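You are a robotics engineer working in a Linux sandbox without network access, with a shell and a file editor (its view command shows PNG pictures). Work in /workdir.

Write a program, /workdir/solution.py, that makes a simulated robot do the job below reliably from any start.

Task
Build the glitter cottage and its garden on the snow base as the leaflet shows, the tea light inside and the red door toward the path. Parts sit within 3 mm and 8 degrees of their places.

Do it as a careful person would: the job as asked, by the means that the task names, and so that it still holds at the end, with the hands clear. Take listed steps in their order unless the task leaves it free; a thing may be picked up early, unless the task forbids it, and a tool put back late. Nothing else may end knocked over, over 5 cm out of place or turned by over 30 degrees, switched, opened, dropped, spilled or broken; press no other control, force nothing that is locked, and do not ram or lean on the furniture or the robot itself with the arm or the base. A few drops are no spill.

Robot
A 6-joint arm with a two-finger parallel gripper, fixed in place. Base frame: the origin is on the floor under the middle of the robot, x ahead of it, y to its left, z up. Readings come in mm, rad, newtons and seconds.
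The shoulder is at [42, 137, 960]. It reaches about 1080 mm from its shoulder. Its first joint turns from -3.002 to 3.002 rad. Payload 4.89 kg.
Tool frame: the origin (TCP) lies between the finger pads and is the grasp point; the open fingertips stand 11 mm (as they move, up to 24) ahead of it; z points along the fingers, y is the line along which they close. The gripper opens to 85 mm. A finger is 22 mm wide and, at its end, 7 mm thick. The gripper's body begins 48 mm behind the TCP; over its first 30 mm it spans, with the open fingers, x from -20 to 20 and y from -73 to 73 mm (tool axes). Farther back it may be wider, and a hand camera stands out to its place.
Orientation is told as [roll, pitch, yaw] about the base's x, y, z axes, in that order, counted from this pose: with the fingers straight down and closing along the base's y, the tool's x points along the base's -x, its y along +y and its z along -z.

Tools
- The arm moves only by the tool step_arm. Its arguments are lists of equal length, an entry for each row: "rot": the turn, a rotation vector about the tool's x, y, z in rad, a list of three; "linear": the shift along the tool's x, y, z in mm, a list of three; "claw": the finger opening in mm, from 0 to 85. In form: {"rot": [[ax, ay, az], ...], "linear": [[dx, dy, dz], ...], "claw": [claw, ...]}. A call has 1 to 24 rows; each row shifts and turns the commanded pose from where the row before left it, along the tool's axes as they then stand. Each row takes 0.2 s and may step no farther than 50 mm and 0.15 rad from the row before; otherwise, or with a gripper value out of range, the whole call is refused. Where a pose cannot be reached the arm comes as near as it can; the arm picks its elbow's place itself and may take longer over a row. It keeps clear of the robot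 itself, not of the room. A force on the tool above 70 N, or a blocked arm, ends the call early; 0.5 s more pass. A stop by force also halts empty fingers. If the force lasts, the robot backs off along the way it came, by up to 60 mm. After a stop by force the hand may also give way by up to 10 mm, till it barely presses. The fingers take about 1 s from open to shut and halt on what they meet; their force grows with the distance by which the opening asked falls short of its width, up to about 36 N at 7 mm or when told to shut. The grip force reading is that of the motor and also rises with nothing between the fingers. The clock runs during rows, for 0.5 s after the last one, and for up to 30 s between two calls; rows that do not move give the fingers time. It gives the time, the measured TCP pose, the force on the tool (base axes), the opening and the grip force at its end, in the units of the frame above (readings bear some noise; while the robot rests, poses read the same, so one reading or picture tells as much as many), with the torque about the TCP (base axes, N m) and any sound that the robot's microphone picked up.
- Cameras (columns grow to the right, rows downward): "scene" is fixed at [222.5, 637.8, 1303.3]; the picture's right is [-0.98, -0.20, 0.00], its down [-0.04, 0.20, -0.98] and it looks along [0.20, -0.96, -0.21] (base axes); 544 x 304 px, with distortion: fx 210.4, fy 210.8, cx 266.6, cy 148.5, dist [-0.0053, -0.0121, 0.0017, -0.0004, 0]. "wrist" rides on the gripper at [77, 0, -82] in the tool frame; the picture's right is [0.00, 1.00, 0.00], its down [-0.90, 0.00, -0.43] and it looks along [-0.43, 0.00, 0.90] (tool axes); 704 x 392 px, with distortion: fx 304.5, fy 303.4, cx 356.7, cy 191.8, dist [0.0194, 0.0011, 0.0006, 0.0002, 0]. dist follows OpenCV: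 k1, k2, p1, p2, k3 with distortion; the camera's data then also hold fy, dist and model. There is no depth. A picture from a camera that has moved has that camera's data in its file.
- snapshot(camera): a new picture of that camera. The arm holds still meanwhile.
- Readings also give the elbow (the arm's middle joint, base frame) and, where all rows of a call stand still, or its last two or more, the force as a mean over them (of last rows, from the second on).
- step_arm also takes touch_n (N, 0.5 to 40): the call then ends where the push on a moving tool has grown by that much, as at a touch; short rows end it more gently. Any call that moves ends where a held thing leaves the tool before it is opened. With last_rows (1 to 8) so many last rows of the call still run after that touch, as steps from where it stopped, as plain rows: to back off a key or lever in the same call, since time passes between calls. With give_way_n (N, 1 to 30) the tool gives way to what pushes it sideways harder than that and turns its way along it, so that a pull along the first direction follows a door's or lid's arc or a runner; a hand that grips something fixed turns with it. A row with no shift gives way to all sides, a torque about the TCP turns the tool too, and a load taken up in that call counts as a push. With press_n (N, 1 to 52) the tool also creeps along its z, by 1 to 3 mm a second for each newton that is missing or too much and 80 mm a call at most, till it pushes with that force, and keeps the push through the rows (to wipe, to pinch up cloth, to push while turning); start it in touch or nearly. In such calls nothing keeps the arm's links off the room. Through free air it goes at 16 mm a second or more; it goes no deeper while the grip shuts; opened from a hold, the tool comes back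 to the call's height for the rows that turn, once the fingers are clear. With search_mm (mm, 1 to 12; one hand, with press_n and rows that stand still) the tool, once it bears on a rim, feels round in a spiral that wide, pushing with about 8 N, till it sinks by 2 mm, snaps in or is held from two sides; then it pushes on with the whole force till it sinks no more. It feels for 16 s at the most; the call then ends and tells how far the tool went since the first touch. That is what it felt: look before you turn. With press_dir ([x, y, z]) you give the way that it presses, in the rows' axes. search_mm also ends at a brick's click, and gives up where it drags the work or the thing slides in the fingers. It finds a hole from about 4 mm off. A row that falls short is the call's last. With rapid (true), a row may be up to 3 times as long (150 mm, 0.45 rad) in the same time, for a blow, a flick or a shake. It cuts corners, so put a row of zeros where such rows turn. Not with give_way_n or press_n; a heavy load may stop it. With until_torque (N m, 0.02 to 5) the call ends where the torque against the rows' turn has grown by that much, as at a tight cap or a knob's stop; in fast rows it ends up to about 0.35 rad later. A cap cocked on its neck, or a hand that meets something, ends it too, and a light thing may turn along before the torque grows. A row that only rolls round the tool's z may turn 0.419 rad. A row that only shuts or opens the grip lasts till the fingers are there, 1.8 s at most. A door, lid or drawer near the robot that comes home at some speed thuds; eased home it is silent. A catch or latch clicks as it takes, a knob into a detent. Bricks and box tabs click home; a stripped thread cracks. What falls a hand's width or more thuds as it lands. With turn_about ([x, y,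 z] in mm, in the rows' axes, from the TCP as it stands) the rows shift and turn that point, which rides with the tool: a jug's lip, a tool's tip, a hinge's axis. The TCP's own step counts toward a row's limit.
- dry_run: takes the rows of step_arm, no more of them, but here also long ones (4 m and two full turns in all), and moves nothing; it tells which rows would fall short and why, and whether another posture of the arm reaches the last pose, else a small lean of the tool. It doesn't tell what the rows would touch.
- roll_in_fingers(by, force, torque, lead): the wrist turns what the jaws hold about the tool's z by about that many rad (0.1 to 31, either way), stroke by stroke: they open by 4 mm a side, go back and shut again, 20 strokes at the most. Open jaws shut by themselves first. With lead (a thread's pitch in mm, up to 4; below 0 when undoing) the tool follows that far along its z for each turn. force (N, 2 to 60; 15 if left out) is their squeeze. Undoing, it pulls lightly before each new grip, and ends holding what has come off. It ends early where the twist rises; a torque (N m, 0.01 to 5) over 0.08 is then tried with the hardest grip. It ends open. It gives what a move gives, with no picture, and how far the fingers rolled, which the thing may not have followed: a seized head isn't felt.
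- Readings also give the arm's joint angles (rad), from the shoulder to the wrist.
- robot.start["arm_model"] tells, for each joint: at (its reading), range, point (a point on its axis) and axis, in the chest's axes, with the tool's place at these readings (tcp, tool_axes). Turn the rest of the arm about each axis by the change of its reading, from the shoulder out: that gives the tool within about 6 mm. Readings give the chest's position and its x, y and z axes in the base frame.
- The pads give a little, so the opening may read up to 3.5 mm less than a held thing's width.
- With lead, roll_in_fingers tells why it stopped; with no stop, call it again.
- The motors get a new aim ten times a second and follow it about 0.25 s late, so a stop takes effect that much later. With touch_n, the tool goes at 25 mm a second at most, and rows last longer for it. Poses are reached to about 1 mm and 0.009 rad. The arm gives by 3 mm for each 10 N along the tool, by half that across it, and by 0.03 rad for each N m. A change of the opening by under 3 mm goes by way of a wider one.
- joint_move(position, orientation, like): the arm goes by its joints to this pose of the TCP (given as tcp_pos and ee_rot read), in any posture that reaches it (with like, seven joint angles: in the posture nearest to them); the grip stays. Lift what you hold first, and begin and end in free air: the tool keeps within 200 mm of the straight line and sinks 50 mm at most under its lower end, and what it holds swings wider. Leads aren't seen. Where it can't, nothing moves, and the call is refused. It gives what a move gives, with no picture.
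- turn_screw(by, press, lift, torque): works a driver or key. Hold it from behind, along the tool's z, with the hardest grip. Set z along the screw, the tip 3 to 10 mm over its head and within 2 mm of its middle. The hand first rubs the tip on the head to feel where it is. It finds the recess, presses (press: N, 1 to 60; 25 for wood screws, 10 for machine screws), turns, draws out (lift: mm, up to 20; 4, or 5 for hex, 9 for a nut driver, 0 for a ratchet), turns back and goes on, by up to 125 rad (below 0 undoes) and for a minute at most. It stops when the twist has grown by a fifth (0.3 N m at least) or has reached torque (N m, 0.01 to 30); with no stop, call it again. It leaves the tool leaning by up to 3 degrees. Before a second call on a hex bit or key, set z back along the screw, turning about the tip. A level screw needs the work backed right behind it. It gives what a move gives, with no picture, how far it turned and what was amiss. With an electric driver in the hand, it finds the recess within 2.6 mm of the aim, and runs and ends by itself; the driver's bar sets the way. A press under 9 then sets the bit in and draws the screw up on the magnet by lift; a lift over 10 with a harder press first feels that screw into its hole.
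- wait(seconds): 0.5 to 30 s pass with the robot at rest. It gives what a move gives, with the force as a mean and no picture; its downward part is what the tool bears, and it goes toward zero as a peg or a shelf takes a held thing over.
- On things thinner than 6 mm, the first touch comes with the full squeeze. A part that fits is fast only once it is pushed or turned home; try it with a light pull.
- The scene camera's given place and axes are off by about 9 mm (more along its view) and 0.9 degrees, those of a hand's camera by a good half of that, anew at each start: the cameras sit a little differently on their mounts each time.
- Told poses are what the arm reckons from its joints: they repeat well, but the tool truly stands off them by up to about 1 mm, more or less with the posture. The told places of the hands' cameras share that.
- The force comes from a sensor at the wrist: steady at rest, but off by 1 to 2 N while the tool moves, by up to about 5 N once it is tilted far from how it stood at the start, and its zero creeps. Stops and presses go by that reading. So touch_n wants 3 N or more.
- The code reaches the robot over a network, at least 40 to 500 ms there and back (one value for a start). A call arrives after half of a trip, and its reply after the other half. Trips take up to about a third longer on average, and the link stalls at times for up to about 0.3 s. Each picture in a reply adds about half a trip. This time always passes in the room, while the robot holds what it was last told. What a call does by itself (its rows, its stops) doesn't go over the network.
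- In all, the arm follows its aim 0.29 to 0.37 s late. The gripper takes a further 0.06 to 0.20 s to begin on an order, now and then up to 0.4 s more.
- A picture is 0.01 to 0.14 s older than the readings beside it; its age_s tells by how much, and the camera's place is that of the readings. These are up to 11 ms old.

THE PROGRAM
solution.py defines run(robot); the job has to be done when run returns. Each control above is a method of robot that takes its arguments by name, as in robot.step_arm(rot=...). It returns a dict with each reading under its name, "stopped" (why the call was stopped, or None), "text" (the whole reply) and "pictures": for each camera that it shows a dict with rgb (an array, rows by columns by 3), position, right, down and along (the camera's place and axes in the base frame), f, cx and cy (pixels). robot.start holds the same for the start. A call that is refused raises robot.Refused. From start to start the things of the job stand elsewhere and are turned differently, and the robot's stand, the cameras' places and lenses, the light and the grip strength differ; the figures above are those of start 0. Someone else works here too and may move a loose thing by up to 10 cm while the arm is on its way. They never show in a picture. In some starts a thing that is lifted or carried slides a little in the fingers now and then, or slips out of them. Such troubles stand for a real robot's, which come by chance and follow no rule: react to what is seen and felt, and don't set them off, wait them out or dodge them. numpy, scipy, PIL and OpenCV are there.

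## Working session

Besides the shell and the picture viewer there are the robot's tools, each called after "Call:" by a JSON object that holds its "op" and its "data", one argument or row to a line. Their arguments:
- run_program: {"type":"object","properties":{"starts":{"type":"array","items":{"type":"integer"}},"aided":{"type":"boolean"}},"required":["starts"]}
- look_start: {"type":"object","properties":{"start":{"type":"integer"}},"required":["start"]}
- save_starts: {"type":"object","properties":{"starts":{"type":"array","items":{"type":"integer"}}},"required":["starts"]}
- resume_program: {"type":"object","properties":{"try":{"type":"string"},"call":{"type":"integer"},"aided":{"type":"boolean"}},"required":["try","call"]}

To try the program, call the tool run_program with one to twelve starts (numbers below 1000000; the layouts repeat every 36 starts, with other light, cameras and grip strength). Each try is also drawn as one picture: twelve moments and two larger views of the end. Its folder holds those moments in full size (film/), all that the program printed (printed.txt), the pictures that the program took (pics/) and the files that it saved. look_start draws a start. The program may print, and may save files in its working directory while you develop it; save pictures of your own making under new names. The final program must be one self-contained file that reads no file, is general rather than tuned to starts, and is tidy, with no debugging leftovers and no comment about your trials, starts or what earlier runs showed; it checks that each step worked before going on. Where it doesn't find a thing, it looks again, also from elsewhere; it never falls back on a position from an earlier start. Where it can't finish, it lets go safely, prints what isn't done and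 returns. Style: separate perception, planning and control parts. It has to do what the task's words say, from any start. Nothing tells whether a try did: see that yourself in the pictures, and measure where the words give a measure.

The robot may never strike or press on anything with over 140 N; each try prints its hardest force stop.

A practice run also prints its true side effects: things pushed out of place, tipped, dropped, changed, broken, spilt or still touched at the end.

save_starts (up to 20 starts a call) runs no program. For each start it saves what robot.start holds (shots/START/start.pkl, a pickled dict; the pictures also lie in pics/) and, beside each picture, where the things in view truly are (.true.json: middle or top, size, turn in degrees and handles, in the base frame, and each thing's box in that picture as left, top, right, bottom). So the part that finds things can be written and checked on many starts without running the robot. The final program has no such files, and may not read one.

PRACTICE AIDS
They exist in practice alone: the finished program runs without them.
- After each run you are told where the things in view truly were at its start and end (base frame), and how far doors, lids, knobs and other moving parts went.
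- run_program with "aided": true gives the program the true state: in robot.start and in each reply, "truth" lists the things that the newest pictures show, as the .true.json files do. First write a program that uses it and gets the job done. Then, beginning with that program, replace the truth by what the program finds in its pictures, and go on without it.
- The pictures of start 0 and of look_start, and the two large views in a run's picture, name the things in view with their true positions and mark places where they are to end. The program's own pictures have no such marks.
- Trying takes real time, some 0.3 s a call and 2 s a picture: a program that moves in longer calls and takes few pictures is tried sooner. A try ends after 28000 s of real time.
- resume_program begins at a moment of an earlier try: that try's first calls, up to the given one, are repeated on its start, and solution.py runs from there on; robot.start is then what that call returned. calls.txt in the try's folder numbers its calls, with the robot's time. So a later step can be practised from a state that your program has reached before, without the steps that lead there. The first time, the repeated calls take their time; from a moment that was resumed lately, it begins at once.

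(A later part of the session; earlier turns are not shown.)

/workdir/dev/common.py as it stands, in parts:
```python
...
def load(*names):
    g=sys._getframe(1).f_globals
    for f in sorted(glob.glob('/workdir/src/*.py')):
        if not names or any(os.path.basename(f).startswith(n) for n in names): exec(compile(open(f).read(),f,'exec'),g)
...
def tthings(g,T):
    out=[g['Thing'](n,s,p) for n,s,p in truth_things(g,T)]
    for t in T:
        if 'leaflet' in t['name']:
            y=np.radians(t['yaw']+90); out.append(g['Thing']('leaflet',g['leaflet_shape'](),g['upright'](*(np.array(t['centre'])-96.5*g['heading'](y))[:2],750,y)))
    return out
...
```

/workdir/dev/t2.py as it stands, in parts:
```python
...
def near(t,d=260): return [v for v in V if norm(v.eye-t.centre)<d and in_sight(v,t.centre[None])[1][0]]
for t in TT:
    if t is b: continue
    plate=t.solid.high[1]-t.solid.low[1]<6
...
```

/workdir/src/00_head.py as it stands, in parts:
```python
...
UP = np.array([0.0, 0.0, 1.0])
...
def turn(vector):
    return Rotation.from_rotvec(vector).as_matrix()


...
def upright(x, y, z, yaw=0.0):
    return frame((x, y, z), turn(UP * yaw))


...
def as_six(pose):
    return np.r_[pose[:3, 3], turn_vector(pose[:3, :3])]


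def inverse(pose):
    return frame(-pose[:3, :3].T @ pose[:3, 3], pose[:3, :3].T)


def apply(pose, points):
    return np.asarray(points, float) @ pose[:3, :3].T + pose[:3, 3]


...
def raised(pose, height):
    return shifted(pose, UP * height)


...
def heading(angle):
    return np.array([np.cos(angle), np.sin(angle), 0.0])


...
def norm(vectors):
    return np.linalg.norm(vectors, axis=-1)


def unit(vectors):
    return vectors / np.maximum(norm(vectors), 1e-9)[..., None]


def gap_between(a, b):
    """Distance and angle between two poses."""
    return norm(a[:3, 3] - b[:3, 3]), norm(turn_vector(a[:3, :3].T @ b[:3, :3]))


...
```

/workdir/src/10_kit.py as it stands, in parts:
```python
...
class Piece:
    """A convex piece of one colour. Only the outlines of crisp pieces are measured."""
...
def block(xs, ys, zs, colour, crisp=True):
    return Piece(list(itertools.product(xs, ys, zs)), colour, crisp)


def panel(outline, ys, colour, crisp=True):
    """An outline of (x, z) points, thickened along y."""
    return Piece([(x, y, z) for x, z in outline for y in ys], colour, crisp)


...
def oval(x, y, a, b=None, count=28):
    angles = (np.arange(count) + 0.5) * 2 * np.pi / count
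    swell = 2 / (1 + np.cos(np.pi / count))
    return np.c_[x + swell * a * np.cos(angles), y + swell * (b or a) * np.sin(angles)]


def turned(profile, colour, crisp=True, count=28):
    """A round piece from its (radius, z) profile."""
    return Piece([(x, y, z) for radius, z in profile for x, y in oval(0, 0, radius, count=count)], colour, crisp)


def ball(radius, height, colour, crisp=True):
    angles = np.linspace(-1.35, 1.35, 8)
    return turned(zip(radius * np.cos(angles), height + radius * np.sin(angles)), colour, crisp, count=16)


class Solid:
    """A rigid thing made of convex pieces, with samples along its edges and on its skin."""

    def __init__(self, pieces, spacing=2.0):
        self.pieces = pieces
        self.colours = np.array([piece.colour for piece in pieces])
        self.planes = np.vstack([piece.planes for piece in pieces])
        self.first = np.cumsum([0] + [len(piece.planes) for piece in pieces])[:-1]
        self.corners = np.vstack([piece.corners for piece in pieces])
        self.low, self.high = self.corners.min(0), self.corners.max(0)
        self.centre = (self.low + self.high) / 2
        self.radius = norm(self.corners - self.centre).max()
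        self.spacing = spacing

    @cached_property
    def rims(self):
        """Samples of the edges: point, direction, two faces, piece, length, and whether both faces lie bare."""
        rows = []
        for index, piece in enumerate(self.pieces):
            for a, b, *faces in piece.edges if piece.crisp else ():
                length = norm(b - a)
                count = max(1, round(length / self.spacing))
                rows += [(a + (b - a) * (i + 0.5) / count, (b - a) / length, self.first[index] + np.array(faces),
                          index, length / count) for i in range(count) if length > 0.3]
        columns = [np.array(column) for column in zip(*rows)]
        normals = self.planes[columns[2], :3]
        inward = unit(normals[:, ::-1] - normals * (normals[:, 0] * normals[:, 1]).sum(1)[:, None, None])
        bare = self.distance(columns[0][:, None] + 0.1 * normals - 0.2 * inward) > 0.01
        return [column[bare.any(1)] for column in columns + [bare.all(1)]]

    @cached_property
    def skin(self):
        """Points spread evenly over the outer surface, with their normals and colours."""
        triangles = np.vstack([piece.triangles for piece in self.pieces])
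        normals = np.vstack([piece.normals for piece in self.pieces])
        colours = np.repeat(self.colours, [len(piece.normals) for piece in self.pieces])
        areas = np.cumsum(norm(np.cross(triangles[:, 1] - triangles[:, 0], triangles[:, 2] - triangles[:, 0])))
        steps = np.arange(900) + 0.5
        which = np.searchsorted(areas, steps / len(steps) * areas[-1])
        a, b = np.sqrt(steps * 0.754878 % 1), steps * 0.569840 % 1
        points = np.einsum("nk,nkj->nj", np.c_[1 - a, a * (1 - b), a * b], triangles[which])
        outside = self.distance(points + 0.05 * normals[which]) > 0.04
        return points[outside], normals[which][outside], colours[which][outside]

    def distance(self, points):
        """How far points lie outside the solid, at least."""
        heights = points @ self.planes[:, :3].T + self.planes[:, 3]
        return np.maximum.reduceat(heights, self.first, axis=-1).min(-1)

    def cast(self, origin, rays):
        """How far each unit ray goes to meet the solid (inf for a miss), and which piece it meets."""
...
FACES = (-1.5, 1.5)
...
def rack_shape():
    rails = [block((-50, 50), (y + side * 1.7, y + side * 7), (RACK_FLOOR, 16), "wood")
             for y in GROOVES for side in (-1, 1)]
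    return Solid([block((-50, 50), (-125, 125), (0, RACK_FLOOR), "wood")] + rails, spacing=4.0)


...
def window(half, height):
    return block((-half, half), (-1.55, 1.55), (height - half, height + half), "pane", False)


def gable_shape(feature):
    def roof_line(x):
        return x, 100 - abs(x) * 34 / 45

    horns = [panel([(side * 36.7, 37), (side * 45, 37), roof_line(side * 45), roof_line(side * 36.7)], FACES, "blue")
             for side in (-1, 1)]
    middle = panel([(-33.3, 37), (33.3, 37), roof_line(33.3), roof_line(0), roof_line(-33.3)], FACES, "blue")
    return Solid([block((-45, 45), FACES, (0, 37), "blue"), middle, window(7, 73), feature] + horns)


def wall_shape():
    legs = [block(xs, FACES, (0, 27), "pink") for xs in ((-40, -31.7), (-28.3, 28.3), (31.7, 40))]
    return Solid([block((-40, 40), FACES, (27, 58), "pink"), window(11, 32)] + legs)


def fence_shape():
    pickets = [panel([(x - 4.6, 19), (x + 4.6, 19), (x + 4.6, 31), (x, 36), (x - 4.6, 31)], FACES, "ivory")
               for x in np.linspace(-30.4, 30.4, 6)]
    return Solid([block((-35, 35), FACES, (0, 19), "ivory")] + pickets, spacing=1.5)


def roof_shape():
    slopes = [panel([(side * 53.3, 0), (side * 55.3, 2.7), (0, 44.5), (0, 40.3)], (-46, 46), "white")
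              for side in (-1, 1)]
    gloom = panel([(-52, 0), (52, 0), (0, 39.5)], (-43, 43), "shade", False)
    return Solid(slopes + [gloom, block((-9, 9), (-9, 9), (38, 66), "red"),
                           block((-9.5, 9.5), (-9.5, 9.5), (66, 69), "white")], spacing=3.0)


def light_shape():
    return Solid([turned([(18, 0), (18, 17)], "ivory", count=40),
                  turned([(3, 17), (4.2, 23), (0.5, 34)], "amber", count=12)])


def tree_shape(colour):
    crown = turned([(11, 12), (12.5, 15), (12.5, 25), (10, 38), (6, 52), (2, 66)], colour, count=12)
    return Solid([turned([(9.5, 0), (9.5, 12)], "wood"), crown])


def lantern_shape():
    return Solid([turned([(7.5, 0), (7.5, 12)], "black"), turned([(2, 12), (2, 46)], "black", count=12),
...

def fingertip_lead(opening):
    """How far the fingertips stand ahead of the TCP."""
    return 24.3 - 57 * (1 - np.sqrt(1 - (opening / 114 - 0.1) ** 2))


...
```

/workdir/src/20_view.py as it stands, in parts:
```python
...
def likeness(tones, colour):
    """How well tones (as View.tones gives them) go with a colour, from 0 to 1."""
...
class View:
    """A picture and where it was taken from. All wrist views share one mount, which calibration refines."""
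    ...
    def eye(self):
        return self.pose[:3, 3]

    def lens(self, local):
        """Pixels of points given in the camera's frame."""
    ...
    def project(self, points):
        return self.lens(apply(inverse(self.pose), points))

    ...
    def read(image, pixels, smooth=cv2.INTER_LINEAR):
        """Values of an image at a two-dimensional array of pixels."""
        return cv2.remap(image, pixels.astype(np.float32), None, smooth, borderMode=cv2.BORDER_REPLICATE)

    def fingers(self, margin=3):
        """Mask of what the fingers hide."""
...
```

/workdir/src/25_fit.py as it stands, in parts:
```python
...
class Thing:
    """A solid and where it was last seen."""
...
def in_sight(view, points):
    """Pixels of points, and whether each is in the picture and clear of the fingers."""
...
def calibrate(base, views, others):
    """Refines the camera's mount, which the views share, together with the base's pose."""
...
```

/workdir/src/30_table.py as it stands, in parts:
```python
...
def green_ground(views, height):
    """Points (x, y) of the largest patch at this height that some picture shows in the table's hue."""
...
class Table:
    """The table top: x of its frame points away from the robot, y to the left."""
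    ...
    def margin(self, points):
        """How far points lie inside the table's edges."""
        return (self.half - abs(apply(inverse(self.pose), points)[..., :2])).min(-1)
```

```bash
cd /workdir; sed -i 's/    if t is b: continue/    if t is b or not near(t): continue/' dev/t2.py; python dev/t2.py
```

```text
battery tea light r=17.82 h=16.64 c=0.87 ch=0.88 f0=2.92 f1=4.71 fh=22.98 ft=34.86 mad 0.22 [np.float64(749.85)]
toy lantern post r=7.40 h=12.49 c=0.30 ch=0.39 p=2.14 a0=5.46 a1=6.13 z0=45.92 z1=57.89 cr=6.97 zt=64.39 mad 0.24 [np.float64(750.02)]
green brush tree r=9.43 h=12.07 c=0.47 ch=2.04 a=11.22 b=13.00 d=12.91 e=9.50 f=5.81 k=2.19 mad 0.34 [np.float64(749.96), np.float64(750.03)]
cream brush tree r=9.50 h=12.10 c=1.27 ch=1.57 a=11.00 b=12.83 d=12.79 e=9.78 f=5.85 k=1.15 mad 0.35 [np.float64(750.0)]
toy snowman r=12.52 h=10.29 c=0.55 ch=1.06 br=13.77 bz=19.39 hr=10.20 hz=37.36 kr=9.93 kz=43.40 tr=5.99 tz=53.67 mad 0.29 [np.float64(750.35)]
snowy roof a=54.83 b=55.03 c=3.43 d=44.63 e=40.86 y=45.89 k=8.88 kc=9.10 z1=67.12 z2=68.53 mad 0.15 [np.float64(750.37)]
door gable w=45.04 h=99.86 sl=33.66 i=33.14 o=36.91 z=36.13 t=1.51 ci=0.98 co=1.46 mad 0.27 [np.float64(754.98), np.float64(754.95)]
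side wall w=40.04 h=57.98 i=28.10 o=31.85 z=26.46 t=1.53 mad 0.19 [np.float64(754.94), np.float64(754.91)]
picket fence w=35.06 p=4.51 z0=18.94 z1=31.04 z2=35.99 t=1.53 mad 0.21 [np.float64(754.96), np.float64(754.9)]
slotted drying rack w=49.68 l=124.25 i=2.10 o=8.79 f=4.94 h=15.99 w2=49.84 mad 0.24 [np.float64(749.58)]
```

View /workdir/view/s0.png

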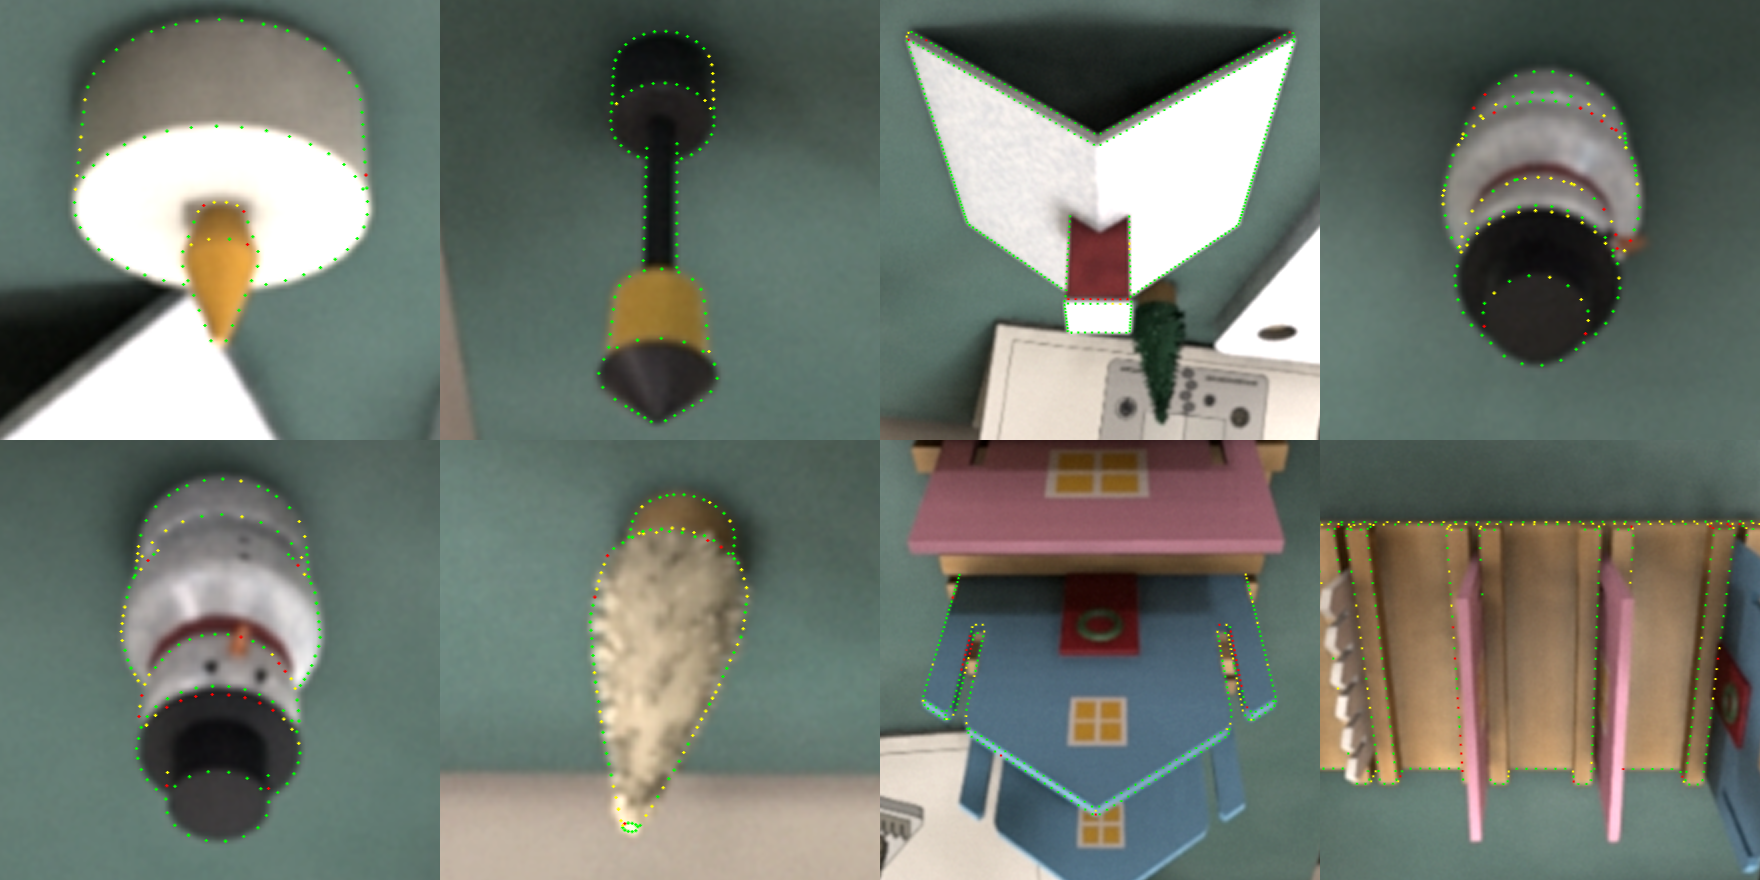

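```bash
cd /workdir; python - <<'EOF'
s=open('src/10_kit.py').read()
def rep(a,b):
    global s
    assert a in s,a
    s=s.replace(a,b)
rep("(y + side * 1.7, y + side * 7)","(y + side * 2.1, y + side * 8.9)")
a=s.index("def gable_shape"); b=s.index("def fingertip_lead")
s=s[:a]+'''def gable_shape(feature):
    def eave(x):
        return x, 100 - abs(x) * 0.748

    horns = [panel([(side * 36.9, 36), (side * 45, 36), eave(side * 45), eave(side * 38.3), (side * 36.9, 68.5)],
                   FACES, "blue") for side in (-1, 1)]
    middle = panel([(-33.1, 36), (33.1, 36), (33.1, 71), eave(32), eave(0), eave(-32), (-33.1, 71)], FACES, "blue")
    return Solid([block((-45, 45), FACES, (0, 36), "blue"), middle, window(7.5, 73), feature] + horns)


def wall_shape():
    legs = [block(xs, FACES, (0, 26.5), "pink") for xs in ((-40, -31.9), (-28.1, 28.1), (31.9, 40))]
    return Solid([block((-40, 40), FACES, (26.5, 58), "pink"), window(11, 32)] + legs)


def fence_shape():
    pickets = [panel([(x - 4.5, 19), (x + 4.5, 19), (x + 4.5, 31), (x, 36), (x - 4.5, 31)], FACES, "ivory")
               for x in np.linspace(-30.5, 30.5, 6)]
    return Solid([block((-35, 35), FACES, (0, 19), "ivory")] + pickets, spacing=1.5)


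def roof_shape():
    slopes = [panel([(side * 55, 0), (side * 55, 3.6), (0, 44.8), (0, 41)], (-46, 46), "white") for side in (-1, 1)]
    gloom = panel([(-52, 0), (52, 0), (0, 39)], (-43, 43), "shade", False)
    return Solid(slopes + [gloom, block((-9, 9), (-9, 9), (38, 67.3), "red"),
                           block((-9.1, 9.1), (-9.1, 9.1), (67.3, 68.9), "white")], spacing=3.0)


def foot(radius, height, colour):
    return turned([(radius - 0.6, 0), (radius, 1), (radius, height)], colour, count=36)


def light_shape():
    return Solid([foot(17.9, 16.6, "ivory"), turned([(2.9, 16.6), (4.7, 23), (0.5, 34.5)], "amber", count=12)])


def tree_shape(colour):
    crown = turned([(11.1, 12), (12.9, 15), (12.8, 25), (9.6, 38), (5.8, 52), (1.7, 66)], colour, count=12)
    return Solid([foot(9.5, 12, "wood"), crown])


def lantern_shape():
    return Solid([foot(7.5, 12.3, "black"), turned([(2.1, 12.3), (2.1, 46)], "black", count=12),
                  turned([(5.5, 46), (6.1, 58)], "amber", count=16),
                  turned([(7, 58), (0.5, 64.3)], "black", count=16)])


def snowman_shape():
    """The nose points along -y."""
    nose = Piece([(x, -9, 37 + z) for x, z in oval(0, 0, 1.8, count=6)] + [(0, -15.5, 37)], "carrot", False)
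    return Solid([foot(12.5, 10.5, "snow"), ball(13.7, 19.7, "snow"), ball(10, 37.5, "snow"),
                  turned([(10, 28.5), (10, 31.5)], "red", False, 16), nose,
                  turned([(10, 43.7), (10, 45.2)], "black", count=16),
                  turned([(6, 45.2), (6, 54)], "black", count=16)])


'''+s[b:]
open('src/10_kit.py','w').write(s)
s=open('src/20_view.py').read()
rep('''    "pane":''','''    "carrot": (-0.85, 0.6, 0.2, -1.6, 0.8),
    "pane":''')
open('src/20_view.py','w').write(s)
EOF
cat > src/35_search.py <<'EOF'


# =============================================================================
# Perception: finding things
# =============================================================================

def evidence(tones, colour):
    """Above zero for tones of this colour, near zero for other things, below for the bare table."""
    if colour == "table":
        return likeness(tones, "table") - 0.5
    return likeness(tones, colour) - 0.6 * likeness(tones, "table") - 0.25


def agreement(thing, views, others, colours=None):
    """Mean evidence over the visible skin of a thing (or its parts of these colours), and that area in pixels."""
    points, normals, names = thing.solid.skin
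    chosen = np.isin(names, colours) if colours else names != "shade"
    points, normals, names = apply(thing.pose, points[chosen]), normals[chosen] @ thing.pose[:3, :3].T, names[chosen]
    others = [other for other in others if other is not thing]
    total = area = 0.0
    for view in views:
        pixels, clear = in_sight(view, points)
        rays, distance = unit(points - view.eye), norm(points - view.eye)
        clear &= (normals * rays).sum(1) < -0.1
        clear[clear] = cast([thing] + others, view.eye, rays[clear])[0] > distance[clear] - 0.5
        weights = -(normals * rays).sum(1) * (view.focal[0] / distance) ** 2 * thing.solid.skin_area
        tones = view.read(view.tones, pixels[None])[0]
        for name in set(names[clear]):
            pick = clear & (names == name)
            total += weights[pick] @ evidence(tones[pick], name)
        area += weights[clear].sum()
    return total / max(area, 1.0), area


def silhouette(view, things):
    """Mask of what these things cover."""
    mask = np.zeros(view.light.shape[:2], np.uint8)
    for thing in things:
        for piece in thing.solid.pieces:
            local = apply(inverse(view.pose) @ thing.pose, piece.corners)
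            if local[:, 2].min() > 5:
                cv2.fillConvexPoly(mask, cv2.convexHull(view.lens(local).round().astype(np.int32)), 1)
    return mask > 0


class Search:
    """Finds things on the table by laying their coloured skin over maps of it made from several views."""

    STEP = 2.5

    def __init__(self, views, table):
        self.views, self.table = views, table
        self.axes = [np.arange(-half - 30, half + 30, self.STEP) for half in table.half]
        self.grid = np.stack(np.meshgrid(*self.axes, [0.0], indexing="ij"), -1)[:, :, 0]
        self.pixels = {}
        self.open = [self.table_mask(view) & ~view.fingers(5) for view in views]

    def table_mask(self, view):
        rows, columns = np.indices(view.light.shape[:2])[:, ::4, ::4]
        rays = view.rays(np.c_[columns.ravel(), rows.ravel()] + 1.5)
        ground = view.eye + rays * ((self.table.height - view.eye[2]) / np.minimum(rays[:, 2:], -1e-3))
        mask = (self.table.margin(ground) > 3).reshape(rows.shape)
        return cv2.resize(mask.astype(np.uint8), view.size, interpolation=cv2.INTER_NEAREST) > 0

    def explain(self, things):
        """What these things cover no longer speaks for or against any other."""
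        for view, mask in zip(self.views, self.open):
            mask &= ~ndimage.binary_dilation(silhouette(view, things), iterations=2)

    def layer(self, maps, height):
        """The views' evidence, summed, for each spot of the table at this height above it."""
        if height not in self.pixels:
            points = apply(self.table.pose, self.grid + UP * height)
            self.pixels[height] = [view.project(points).astype(np.float32) for view in self.views]
        return sum(cv2.remap(image, pixels, None, cv2.INTER_LINEAR) for image, pixels in zip(maps, self.pixels[height]))

    def template(self, things, count):
        """Skin points of things that are posed about the origin, with weights, and a rim of bare table."""
        points, weights, colours = [], [], []
        for thing in things:
            skin, normals, names = thing.solid.skin
            upward = normals @ thing.pose[2, :3]
            keep = (upward > -0.3) & (names != "shade")
            points.append(apply(thing.pose, skin[keep]))
            weights.append((0.4 + upward[keep]) * thing.solid.skin_area)
            colours.append(names[keep])
        points, weights, colours = map(np.concatenate, (points, weights, colours))
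        for name in set(colours):
            weights[colours == name] /= weights[colours == name].sum() ** 0.4
        pick = np.searchsorted(np.cumsum(weights), (np.arange(count) + 0.5) / count * weights.sum())
        around = np.array([heading(angle)[:2] for angle in np.linspace(0, 2 * np.pi, 16, endpoint=False)])
        hull = ConvexHull((points[:, None, :2] + 9 * around).reshape(-1, 2))
        outline = hull.points[np.r_[hull.vertices, hull.vertices[0]]]
        along = np.r_[0, np.cumsum(norm(np.diff(outline, axis=0)))]
        stations = np.linspace(0, along[-1], count // 3, endpoint=False)
        rim = np.c_[np.interp(stations, along, outline[:, 0]), np.interp(stations, along, outline[:, 1]), 0 * stations]
        return np.vstack([points[pick], rim]), np.r_[colours[pick], ["table"] * len(rim)]

    def best(self, things, yaws=(0.0,), near=None, count=150):
        """The likeliest pose of things that are posed about the origin, and its score; near is (point, radius)."""
        points, colours = self.template(things, count)
        maps = {name: [np.float32(evidence(view.tones, name) * mask) for view, mask in zip(self.views, self.open)]
                for name in set(colours)}
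        border = int(norm(points[:, :2]).max() / self.STEP) + 2
        keys = [(name, 4 * round(height / 4)) for name, height in zip(colours, points[:, 2])]
        layers = {key: np.pad(self.layer(maps[key[0]], key[1]), border) for key in set(keys)}
        spots = apply(self.table.pose, self.grid)
        allowed = self.table.margin(spots) > 0
        if near:
            allowed &= norm(spots[..., :2] - near[0][:2]) < near[1]
        rows, columns = allowed.shape
        results = []
        for yaw in yaws:
            offsets = border + np.round(points @ turn(UP * (yaw - self.table.yaw)).T / self.STEP).astype(int)
            score = np.where(allowed, np.float32(0), -np.inf)
            for key, (row, column, _) in zip(keys, offsets):
                score += layers[key][row:row + rows, column:column + columns]
            spot = np.unravel_index(score.argmax(), score.shape)
            results.append((score[spot] / count, upright(*spots[spot], yaw)))
        score, pose = max(results, key=lambda result: result[0])
        return pose, score / len(self.views)
EOF
python - <<'EOF'
s=open('/workdir/src/10_kit.py').read()
a=s.index("    @cached_property\n    def skin"); b=s.index("    def distance")
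s=s[:a]+'''    @cached_property
    def areas(self):
        triangles = np.vstack([piece.triangles for piece in self.pieces])
        return triangles, norm(np.cross(triangles[:, 1] - triangles[:, 0], triangles[:, 2] - triangles[:, 0])) / 2

    @property
    def skin_area(self):
        """The area that each point of the skin stands for."""
        return self.areas[1].sum() / self.SKIN_POINTS

    @cached_property
    def skin(self):
        """Points spread evenly over the outer surface, with their normals and colours."""
        triangles, areas = self.areas
        normals = np.vstack([piece.normals for piece in self.pieces])
        colours = np.repeat(self.colours, [len(piece.normals) for piece in self.pieces])
        steps = np.arange(self.SKIN_POINTS) + 0.5
        which = np.searchsorted(np.cumsum(areas), steps * self.skin_area)
        a, b = np.sqrt(steps * 0.754878 % 1), steps * 0.569840 % 1
        points = np.einsum("nk,nkj->nj", np.c_[1 - a, a * (1 - b), a * b], triangles[which])
        outside = self.distance(points + 0.05 * normals[which]) > 0.04
        return points[outside], normals[which][outside], colours[which][outside]

'''+s[b:]
s=s.replace('''and on its skin."""
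''','''and on its skin."""

    SKIN_POINTS = 2000
''')
open('/workdir/src/10_kit.py','w').write(s)
EOF
cat > dev/t3.py <<'EOF'
from common import *
load()
for d in sorted(glob.glob('runs/010_*')):
    L=pickle.load(open(d+'/log.pkl','rb')); mount=L[0]['mount']; V=[View(l['pic'],l['hand'],mount,l['opening']) for l in L]
    V=[v for i,v in enumerate(V) if i==0 or gap_between(v.hand,V[i-1].hand)[0]>5]
    T={}
    for l in L: T.update({(t['name'],tuple(t['centre'])):t for t in l['truth']})
    TT=tthings(globals(),T.values()); N={t.name:t for t in TT}
    t0=time.time(); tb=Table.around(green_ground(V,750),750); S=Search(V[1:3],tb)
    b=Thing('base',N['snow base'].solid); p,sc=S.best([b.at(raised(np.eye(4),14))],np.arange(72)*np.pi/36,count=300)
    fs=[fit(b.at(raised(p,14)@upright(0,0,0,y)),V[1:3],[],(10,10,10,.002,.002,.1),10) for y in(0,np.pi)]; b.pose=max(fs,key=lambda f:f.support).pose
    print(d,len(V),'base %.2f'%sc,[round(f.support,2) for f in fs],calibrate(b,V,[]),mount[:3,3],as_six(inverse(N['snow base'].pose)@b.pose),time.time()-t0)
    tb=Table.around(green_ground(V,750),750); S=Search(V[1:],tb); S.explain([b]); found=[b]
    for n,yaws in(('leaflet',tb.yaw+np.linspace(-.5,.5,21)),('slotted drying rack',tb.yaw-np.pi/2+np.linspace(-.6,.6,25)),('snowy roof',np.arange(24)*np.pi/24),('battery tea light',[0]),('toy snowman',[0]),('cream brush tree',[0]),('toy lantern post',[0]),('green brush tree',[0]),('green brush tree',[0]),('green brush tree',[0]),('toy snowman',[0]),('toy lantern post',[0]),('battery tea light',[0]),('cream brush tree',[0])):
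        t0=time.time(); t=N[n].at(np.eye(4)); t.pose,sc=S.best([t],yaws); o=min([x for x in TT if x.name==n],key=lambda x:norm(x.centre-t.centre)); e0=as_six(inverse(o.pose)@t.pose)
        f=fit(t,V[1:],found,(4,4,.3,.002,.002,.05 if len(yaws)>1 else .001),5); t.pose=f.pose; e=as_six(inverse(o.pose)@t.pose)
        print(f'  {n:20s} {sc:.2f}',e0[[0,1]],e[[0,1,5]],'sup %.2f'%f.support,'agree %.2f %.0f'%agreement(t,V[1:],found),'%.1fs'%(time.time()-t0)); new=[t]
        if 'rack' in n: new+=[x for x in TT if x.solid.high[1]-x.solid.low[1]<6]
        S.explain(new); found+=new
EOF
python dev/t3.py
```

```text
runs/010_start1 6 base 0.71 [np.float64(0.97), np.float64(0.48)] 0.9686439094515161 [ 71.48  -1.9  -81.43] [-1.96 -0.77  3.57  0.01  0.    0.01] 1.8743908405303955
  leaflet              0.23 [  5.56 -14.82] [  5.24 -13.3   -0.  ] sup 0.46 agree 0.65 110280 1.6s
  slotted drying rack  0.30 [-5.26 -7.92] [ -3.7  -10.13   0.  ] sup 0.56 agree 0.29 27733 0.6s
  snowy roof           0.60 [0.38 1.29] [-1.31  0.31  3.13] sup 0.92 agree 0.67 11802 0.4s
  battery tea light    0.51 [ 0.29 -2.33] [ 0.83 -0.87 -1.1 ] sup 0.89 agree 0.52 1695 0.3s
  toy snowman          0.34 [ 0.33 -2.59] [-1.29 -4.55 -2.53] sup 0.73 agree 0.42 1610 0.4s
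  cream brush tree     0.47 [0.41 2.17] [ 0.93  0.15 -0.33] sup 0.73 agree 0.65 1390 0.3s
  toy lantern post     0.28 [-3.6  -1.85] [-1.93 -0.39  2.11] sup 0.96 agree 0.34 854 0.3s
  green brush tree     0.35 [ 2.45 -0.58] [ 0.85  0.26 -1.01] sup 0.88 agree 0.59 1122 0.3s
  green brush tree     0.33 [-0.39 -2.74] [-1.9  -1.6   2.67] sup 0.86 agree 0.57 1404 0.3s
  green brush tree     0.13 [-1.16 -0.36] [-1.86 -1.41  2.67] sup 0.92 agree 0.54 806 0.3s
  toy snowman          0.12 [-2.57 -4.62] [ 0.19 -3.74 -2.53] sup 0.58 agree 0.35 1213 0.4s
  toy lantern post     0.19 [-261.28  -12.32] [-260.57  -10.77    2.11] sup 0.23 agree 0.58 635 0.2s
  battery tea light    0.18 [ 355.16 -196.49] [ 356.66 -202.6    -1.1 ] sup 0.28 agree 0.50 643 0.2s
  cream brush tree     0.12 [55.43 26.23] [55.36 27.97 -0.33] sup 0.70 agree -0.32 1048 0.3s
runs/010_start16 6 base 0.66 [np.float64(1.0), np.float64(0.48)] 0.9724932837162978 [ 75.88  -1.52 -82.56] [-3.71 -2.49  1.66 -0.    0.    0.  ] 1.931708812713623
  leaflet              0.23 [ -0.  -11.5] [-0.02 -7.53  0.  ] sup 0.50 agree 0.67 109662 1.3s
  slotted drying rack  0.32 [ -4.04 -15.37] [ -3.86 -14.19   0.01] sup 0.56 agree 0.29 28002 0.6s
  snowy roof           0.47 [3.38 1.03] [ 3.42 -1.57 -0.  ] sup 0.81 agree 0.67 9168 0.4s
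  battery tea light    0.56 [-3.03 -1.45] [-2.43 -2.26  1.55] sup 0.89 agree 0.60 1938 0.3s
  toy snowman          0.36 [6.47 1.86] [ 3.78  0.1  -2.13] sup 0.72 agree 0.42 1683 0.4s
  cream brush tree     0.49 [-4.31  1.92] [-3.08  1.25  0.59] sup 0.81 agree 0.66 1413 0.5s
  toy lantern post     0.21 [-121.62 -197.2 ] [-120.9  -197.05    1.97] sup 0.46 agree 0.60 655 0.2s
  green brush tree     0.39 [-4.    3.24] [-2.94  1.55  0.38] sup 0.88 agree 0.57 1171 0.3s
  green brush tree     0.31 [-2.75  4.87] [-1.37  3.98 -0.59] sup 0.87 agree 0.53 1206 0.3s
  green brush tree     0.13 [-0.67  3.47] [-1.44  3.78 -0.59] sup 0.83 agree 0.56 978 0.3s
  toy snowman          0.12 [185.34  52.22] [186.41  54.1   -2.13] sup 0.39 agree -0.44 828 0.4s
  toy lantern post     0.21 [-153.84 -210.87] [-153.3  -211.51    1.97] sup 0.36 agree 0.60 685 0.3s
  battery tea light    0.13 [  82.19 -132.95] [  81.08 -133.77    1.55] sup 0.14 agree 0.60 1520 0.3s
  cream brush tree     0.15 [  -0.54 -182.5 ] [  -1.63 -179.77    0.59] sup 0.27 agree 0.52 1122 0.3s
runs/010_start33 8 base 0.64 [np.float64(1.0), np.float64(0.48)] 0.9921117559245901 [ 74.42  -5.22 -76.76] [ 1.29 -1.54 -0.96 -0.   -0.    0.  ] 2.357752561569214
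  leaflet              0.26 [ 0.5 -7. ] [-1.   -4.38  0.  ] sup 0.59 agree 0.69 179445 1.9s
  slotted drying rack  0.30 [  5.65 -12.22] [  2.16 -11.97  -0.01] sup 0.55 agree 0.37 33885 0.7s
  snowy roof           0.48 [1.25 2.16] [1.04 1.31 0.01] sup 0.83 agree 0.63 17210 0.5s
  battery tea light    0.53 [ 1.73 -1.12] [ 2.17 -0.59  2.32] sup 0.82 agree 0.57 3283 0.4s
  toy snowman          0.24 [-0.81  2.8 ] [-0.36  2.22 -2.32] sup 0.68 agree 0.29 1851 0.5s
  cream brush tree     0.27 [0.73 2.59] [-1.16  0.88 -1.47] sup 0.65 agree 0.68 1927 0.4s
  toy lantern post     0.20 [ 0.17 -5.14] [ 1.96 -1.12  2.11] sup 0.91 agree 0.20 1186 0.4s
  green brush tree     0.32 [2.91 0.21] [ 0.81  1.1  -2.53] sup 0.87 agree 0.55 1797 0.4s
  green brush tree     0.13 [ 1.13 -3.42] [ 0.42 -1.73  0.91] sup 0.90 agree 0.49 1131 0.4s
  green brush tree     0.12 [-145.17   46.06] [-146.32   52.2    -2.53] sup 0.23 agree -0.26 926 0.4s
  toy snowman          0.11 [-344.25  213.68] [-343.91  211.74   -2.32] sup 0.20 agree -0.27 1541 0.5s
  toy lantern post     0.13 [ 1.03 -1.71] [ 1.85 -1.17  2.11] sup 0.90 agree 0.20 1184 0.4s
  battery tea light    0.13 [1.85 2.41] [ 2.11 -0.57  2.32] sup 0.83 agree 0.57 3281 0.4s
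  cream brush tree     0.11 [110.41 107.13] [111.14 108.54  -1.47] sup 0.79 agree -0.26 1751 0.4s
runs/010_start9 6 base 0.69 [np.float64(0.98), np.float64(0.47)] 0.9640083407518125 [ 74.64   1.71 -74.94] [-0.32 -0.07 -6.35 -0.    0.   -0.  ] 1.9806461334228516
  leaflet              0.24 [-0.5 -2.5] [-2.51  0.14 -0.  ] sup 0.65 agree 0.69 109170 1.4s
  slotted drying rack  0.34 [  4.54 -14.72] [  1.29 -12.73   0.01] sup 0.50 agree 0.30 28022 0.7s
  snowy roof           0.37 [-6.03 -2.48] [-4.46  1.9  -3.14] sup 0.66 agree 0.64 7789 0.4s
  battery tea light    0.44 [-1.27  5.16] [-1.7   4.23 -0.61] sup 0.75 agree 0.50 1740 0.3s
  toy snowman          0.28 [3.61 5.29] [ 1.68  2.74 -1.27] sup 0.62 agree 0.39 1662 0.4s
  cream brush tree     0.32 [2.06 0.14] [ 1.04 -0.24  1.88] sup 0.66 agree 0.61 1094 0.3s
  toy lantern post     0.26 [-219.23 -204.34] [-218.71 -205.37    2.06] sup 0.35 agree 0.63 693 0.3s
  green brush tree     0.24 [ 2.73 -2.65] [ 0.28 -1.51  2.78] sup 0.63 agree 0.52 1448 0.3s
  green brush tree     0.19 [5.31 0.08] [2.53 0.56 2.3 ] sup 0.78 agree 0.50 1137 0.3s
  green brush tree     0.13 [ 0.4  -1.76] [ 0.45 -1.6   2.78] sup 0.71 agree 0.52 1414 0.3s
  toy snowman          0.12 [ 84.88 124.25] [ 84.15 125.56  -1.27] sup 0.23 agree -0.45 1139 0.4s
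  toy lantern post     0.25 [-294.28 -244.25] [-294.42 -244.38    2.06] sup 0.36 agree 0.58 698 0.3s
  battery tea light    0.19 [-298.03   39.  ] [-296.84   40.23   -0.61] sup 0.12 agree 0.64 1588 0.3s
  cream brush tree     0.16 [263.3   45.59] [262.89  47.34   1.88] sup 0.20 agree 0.50 1145 0.3s
```

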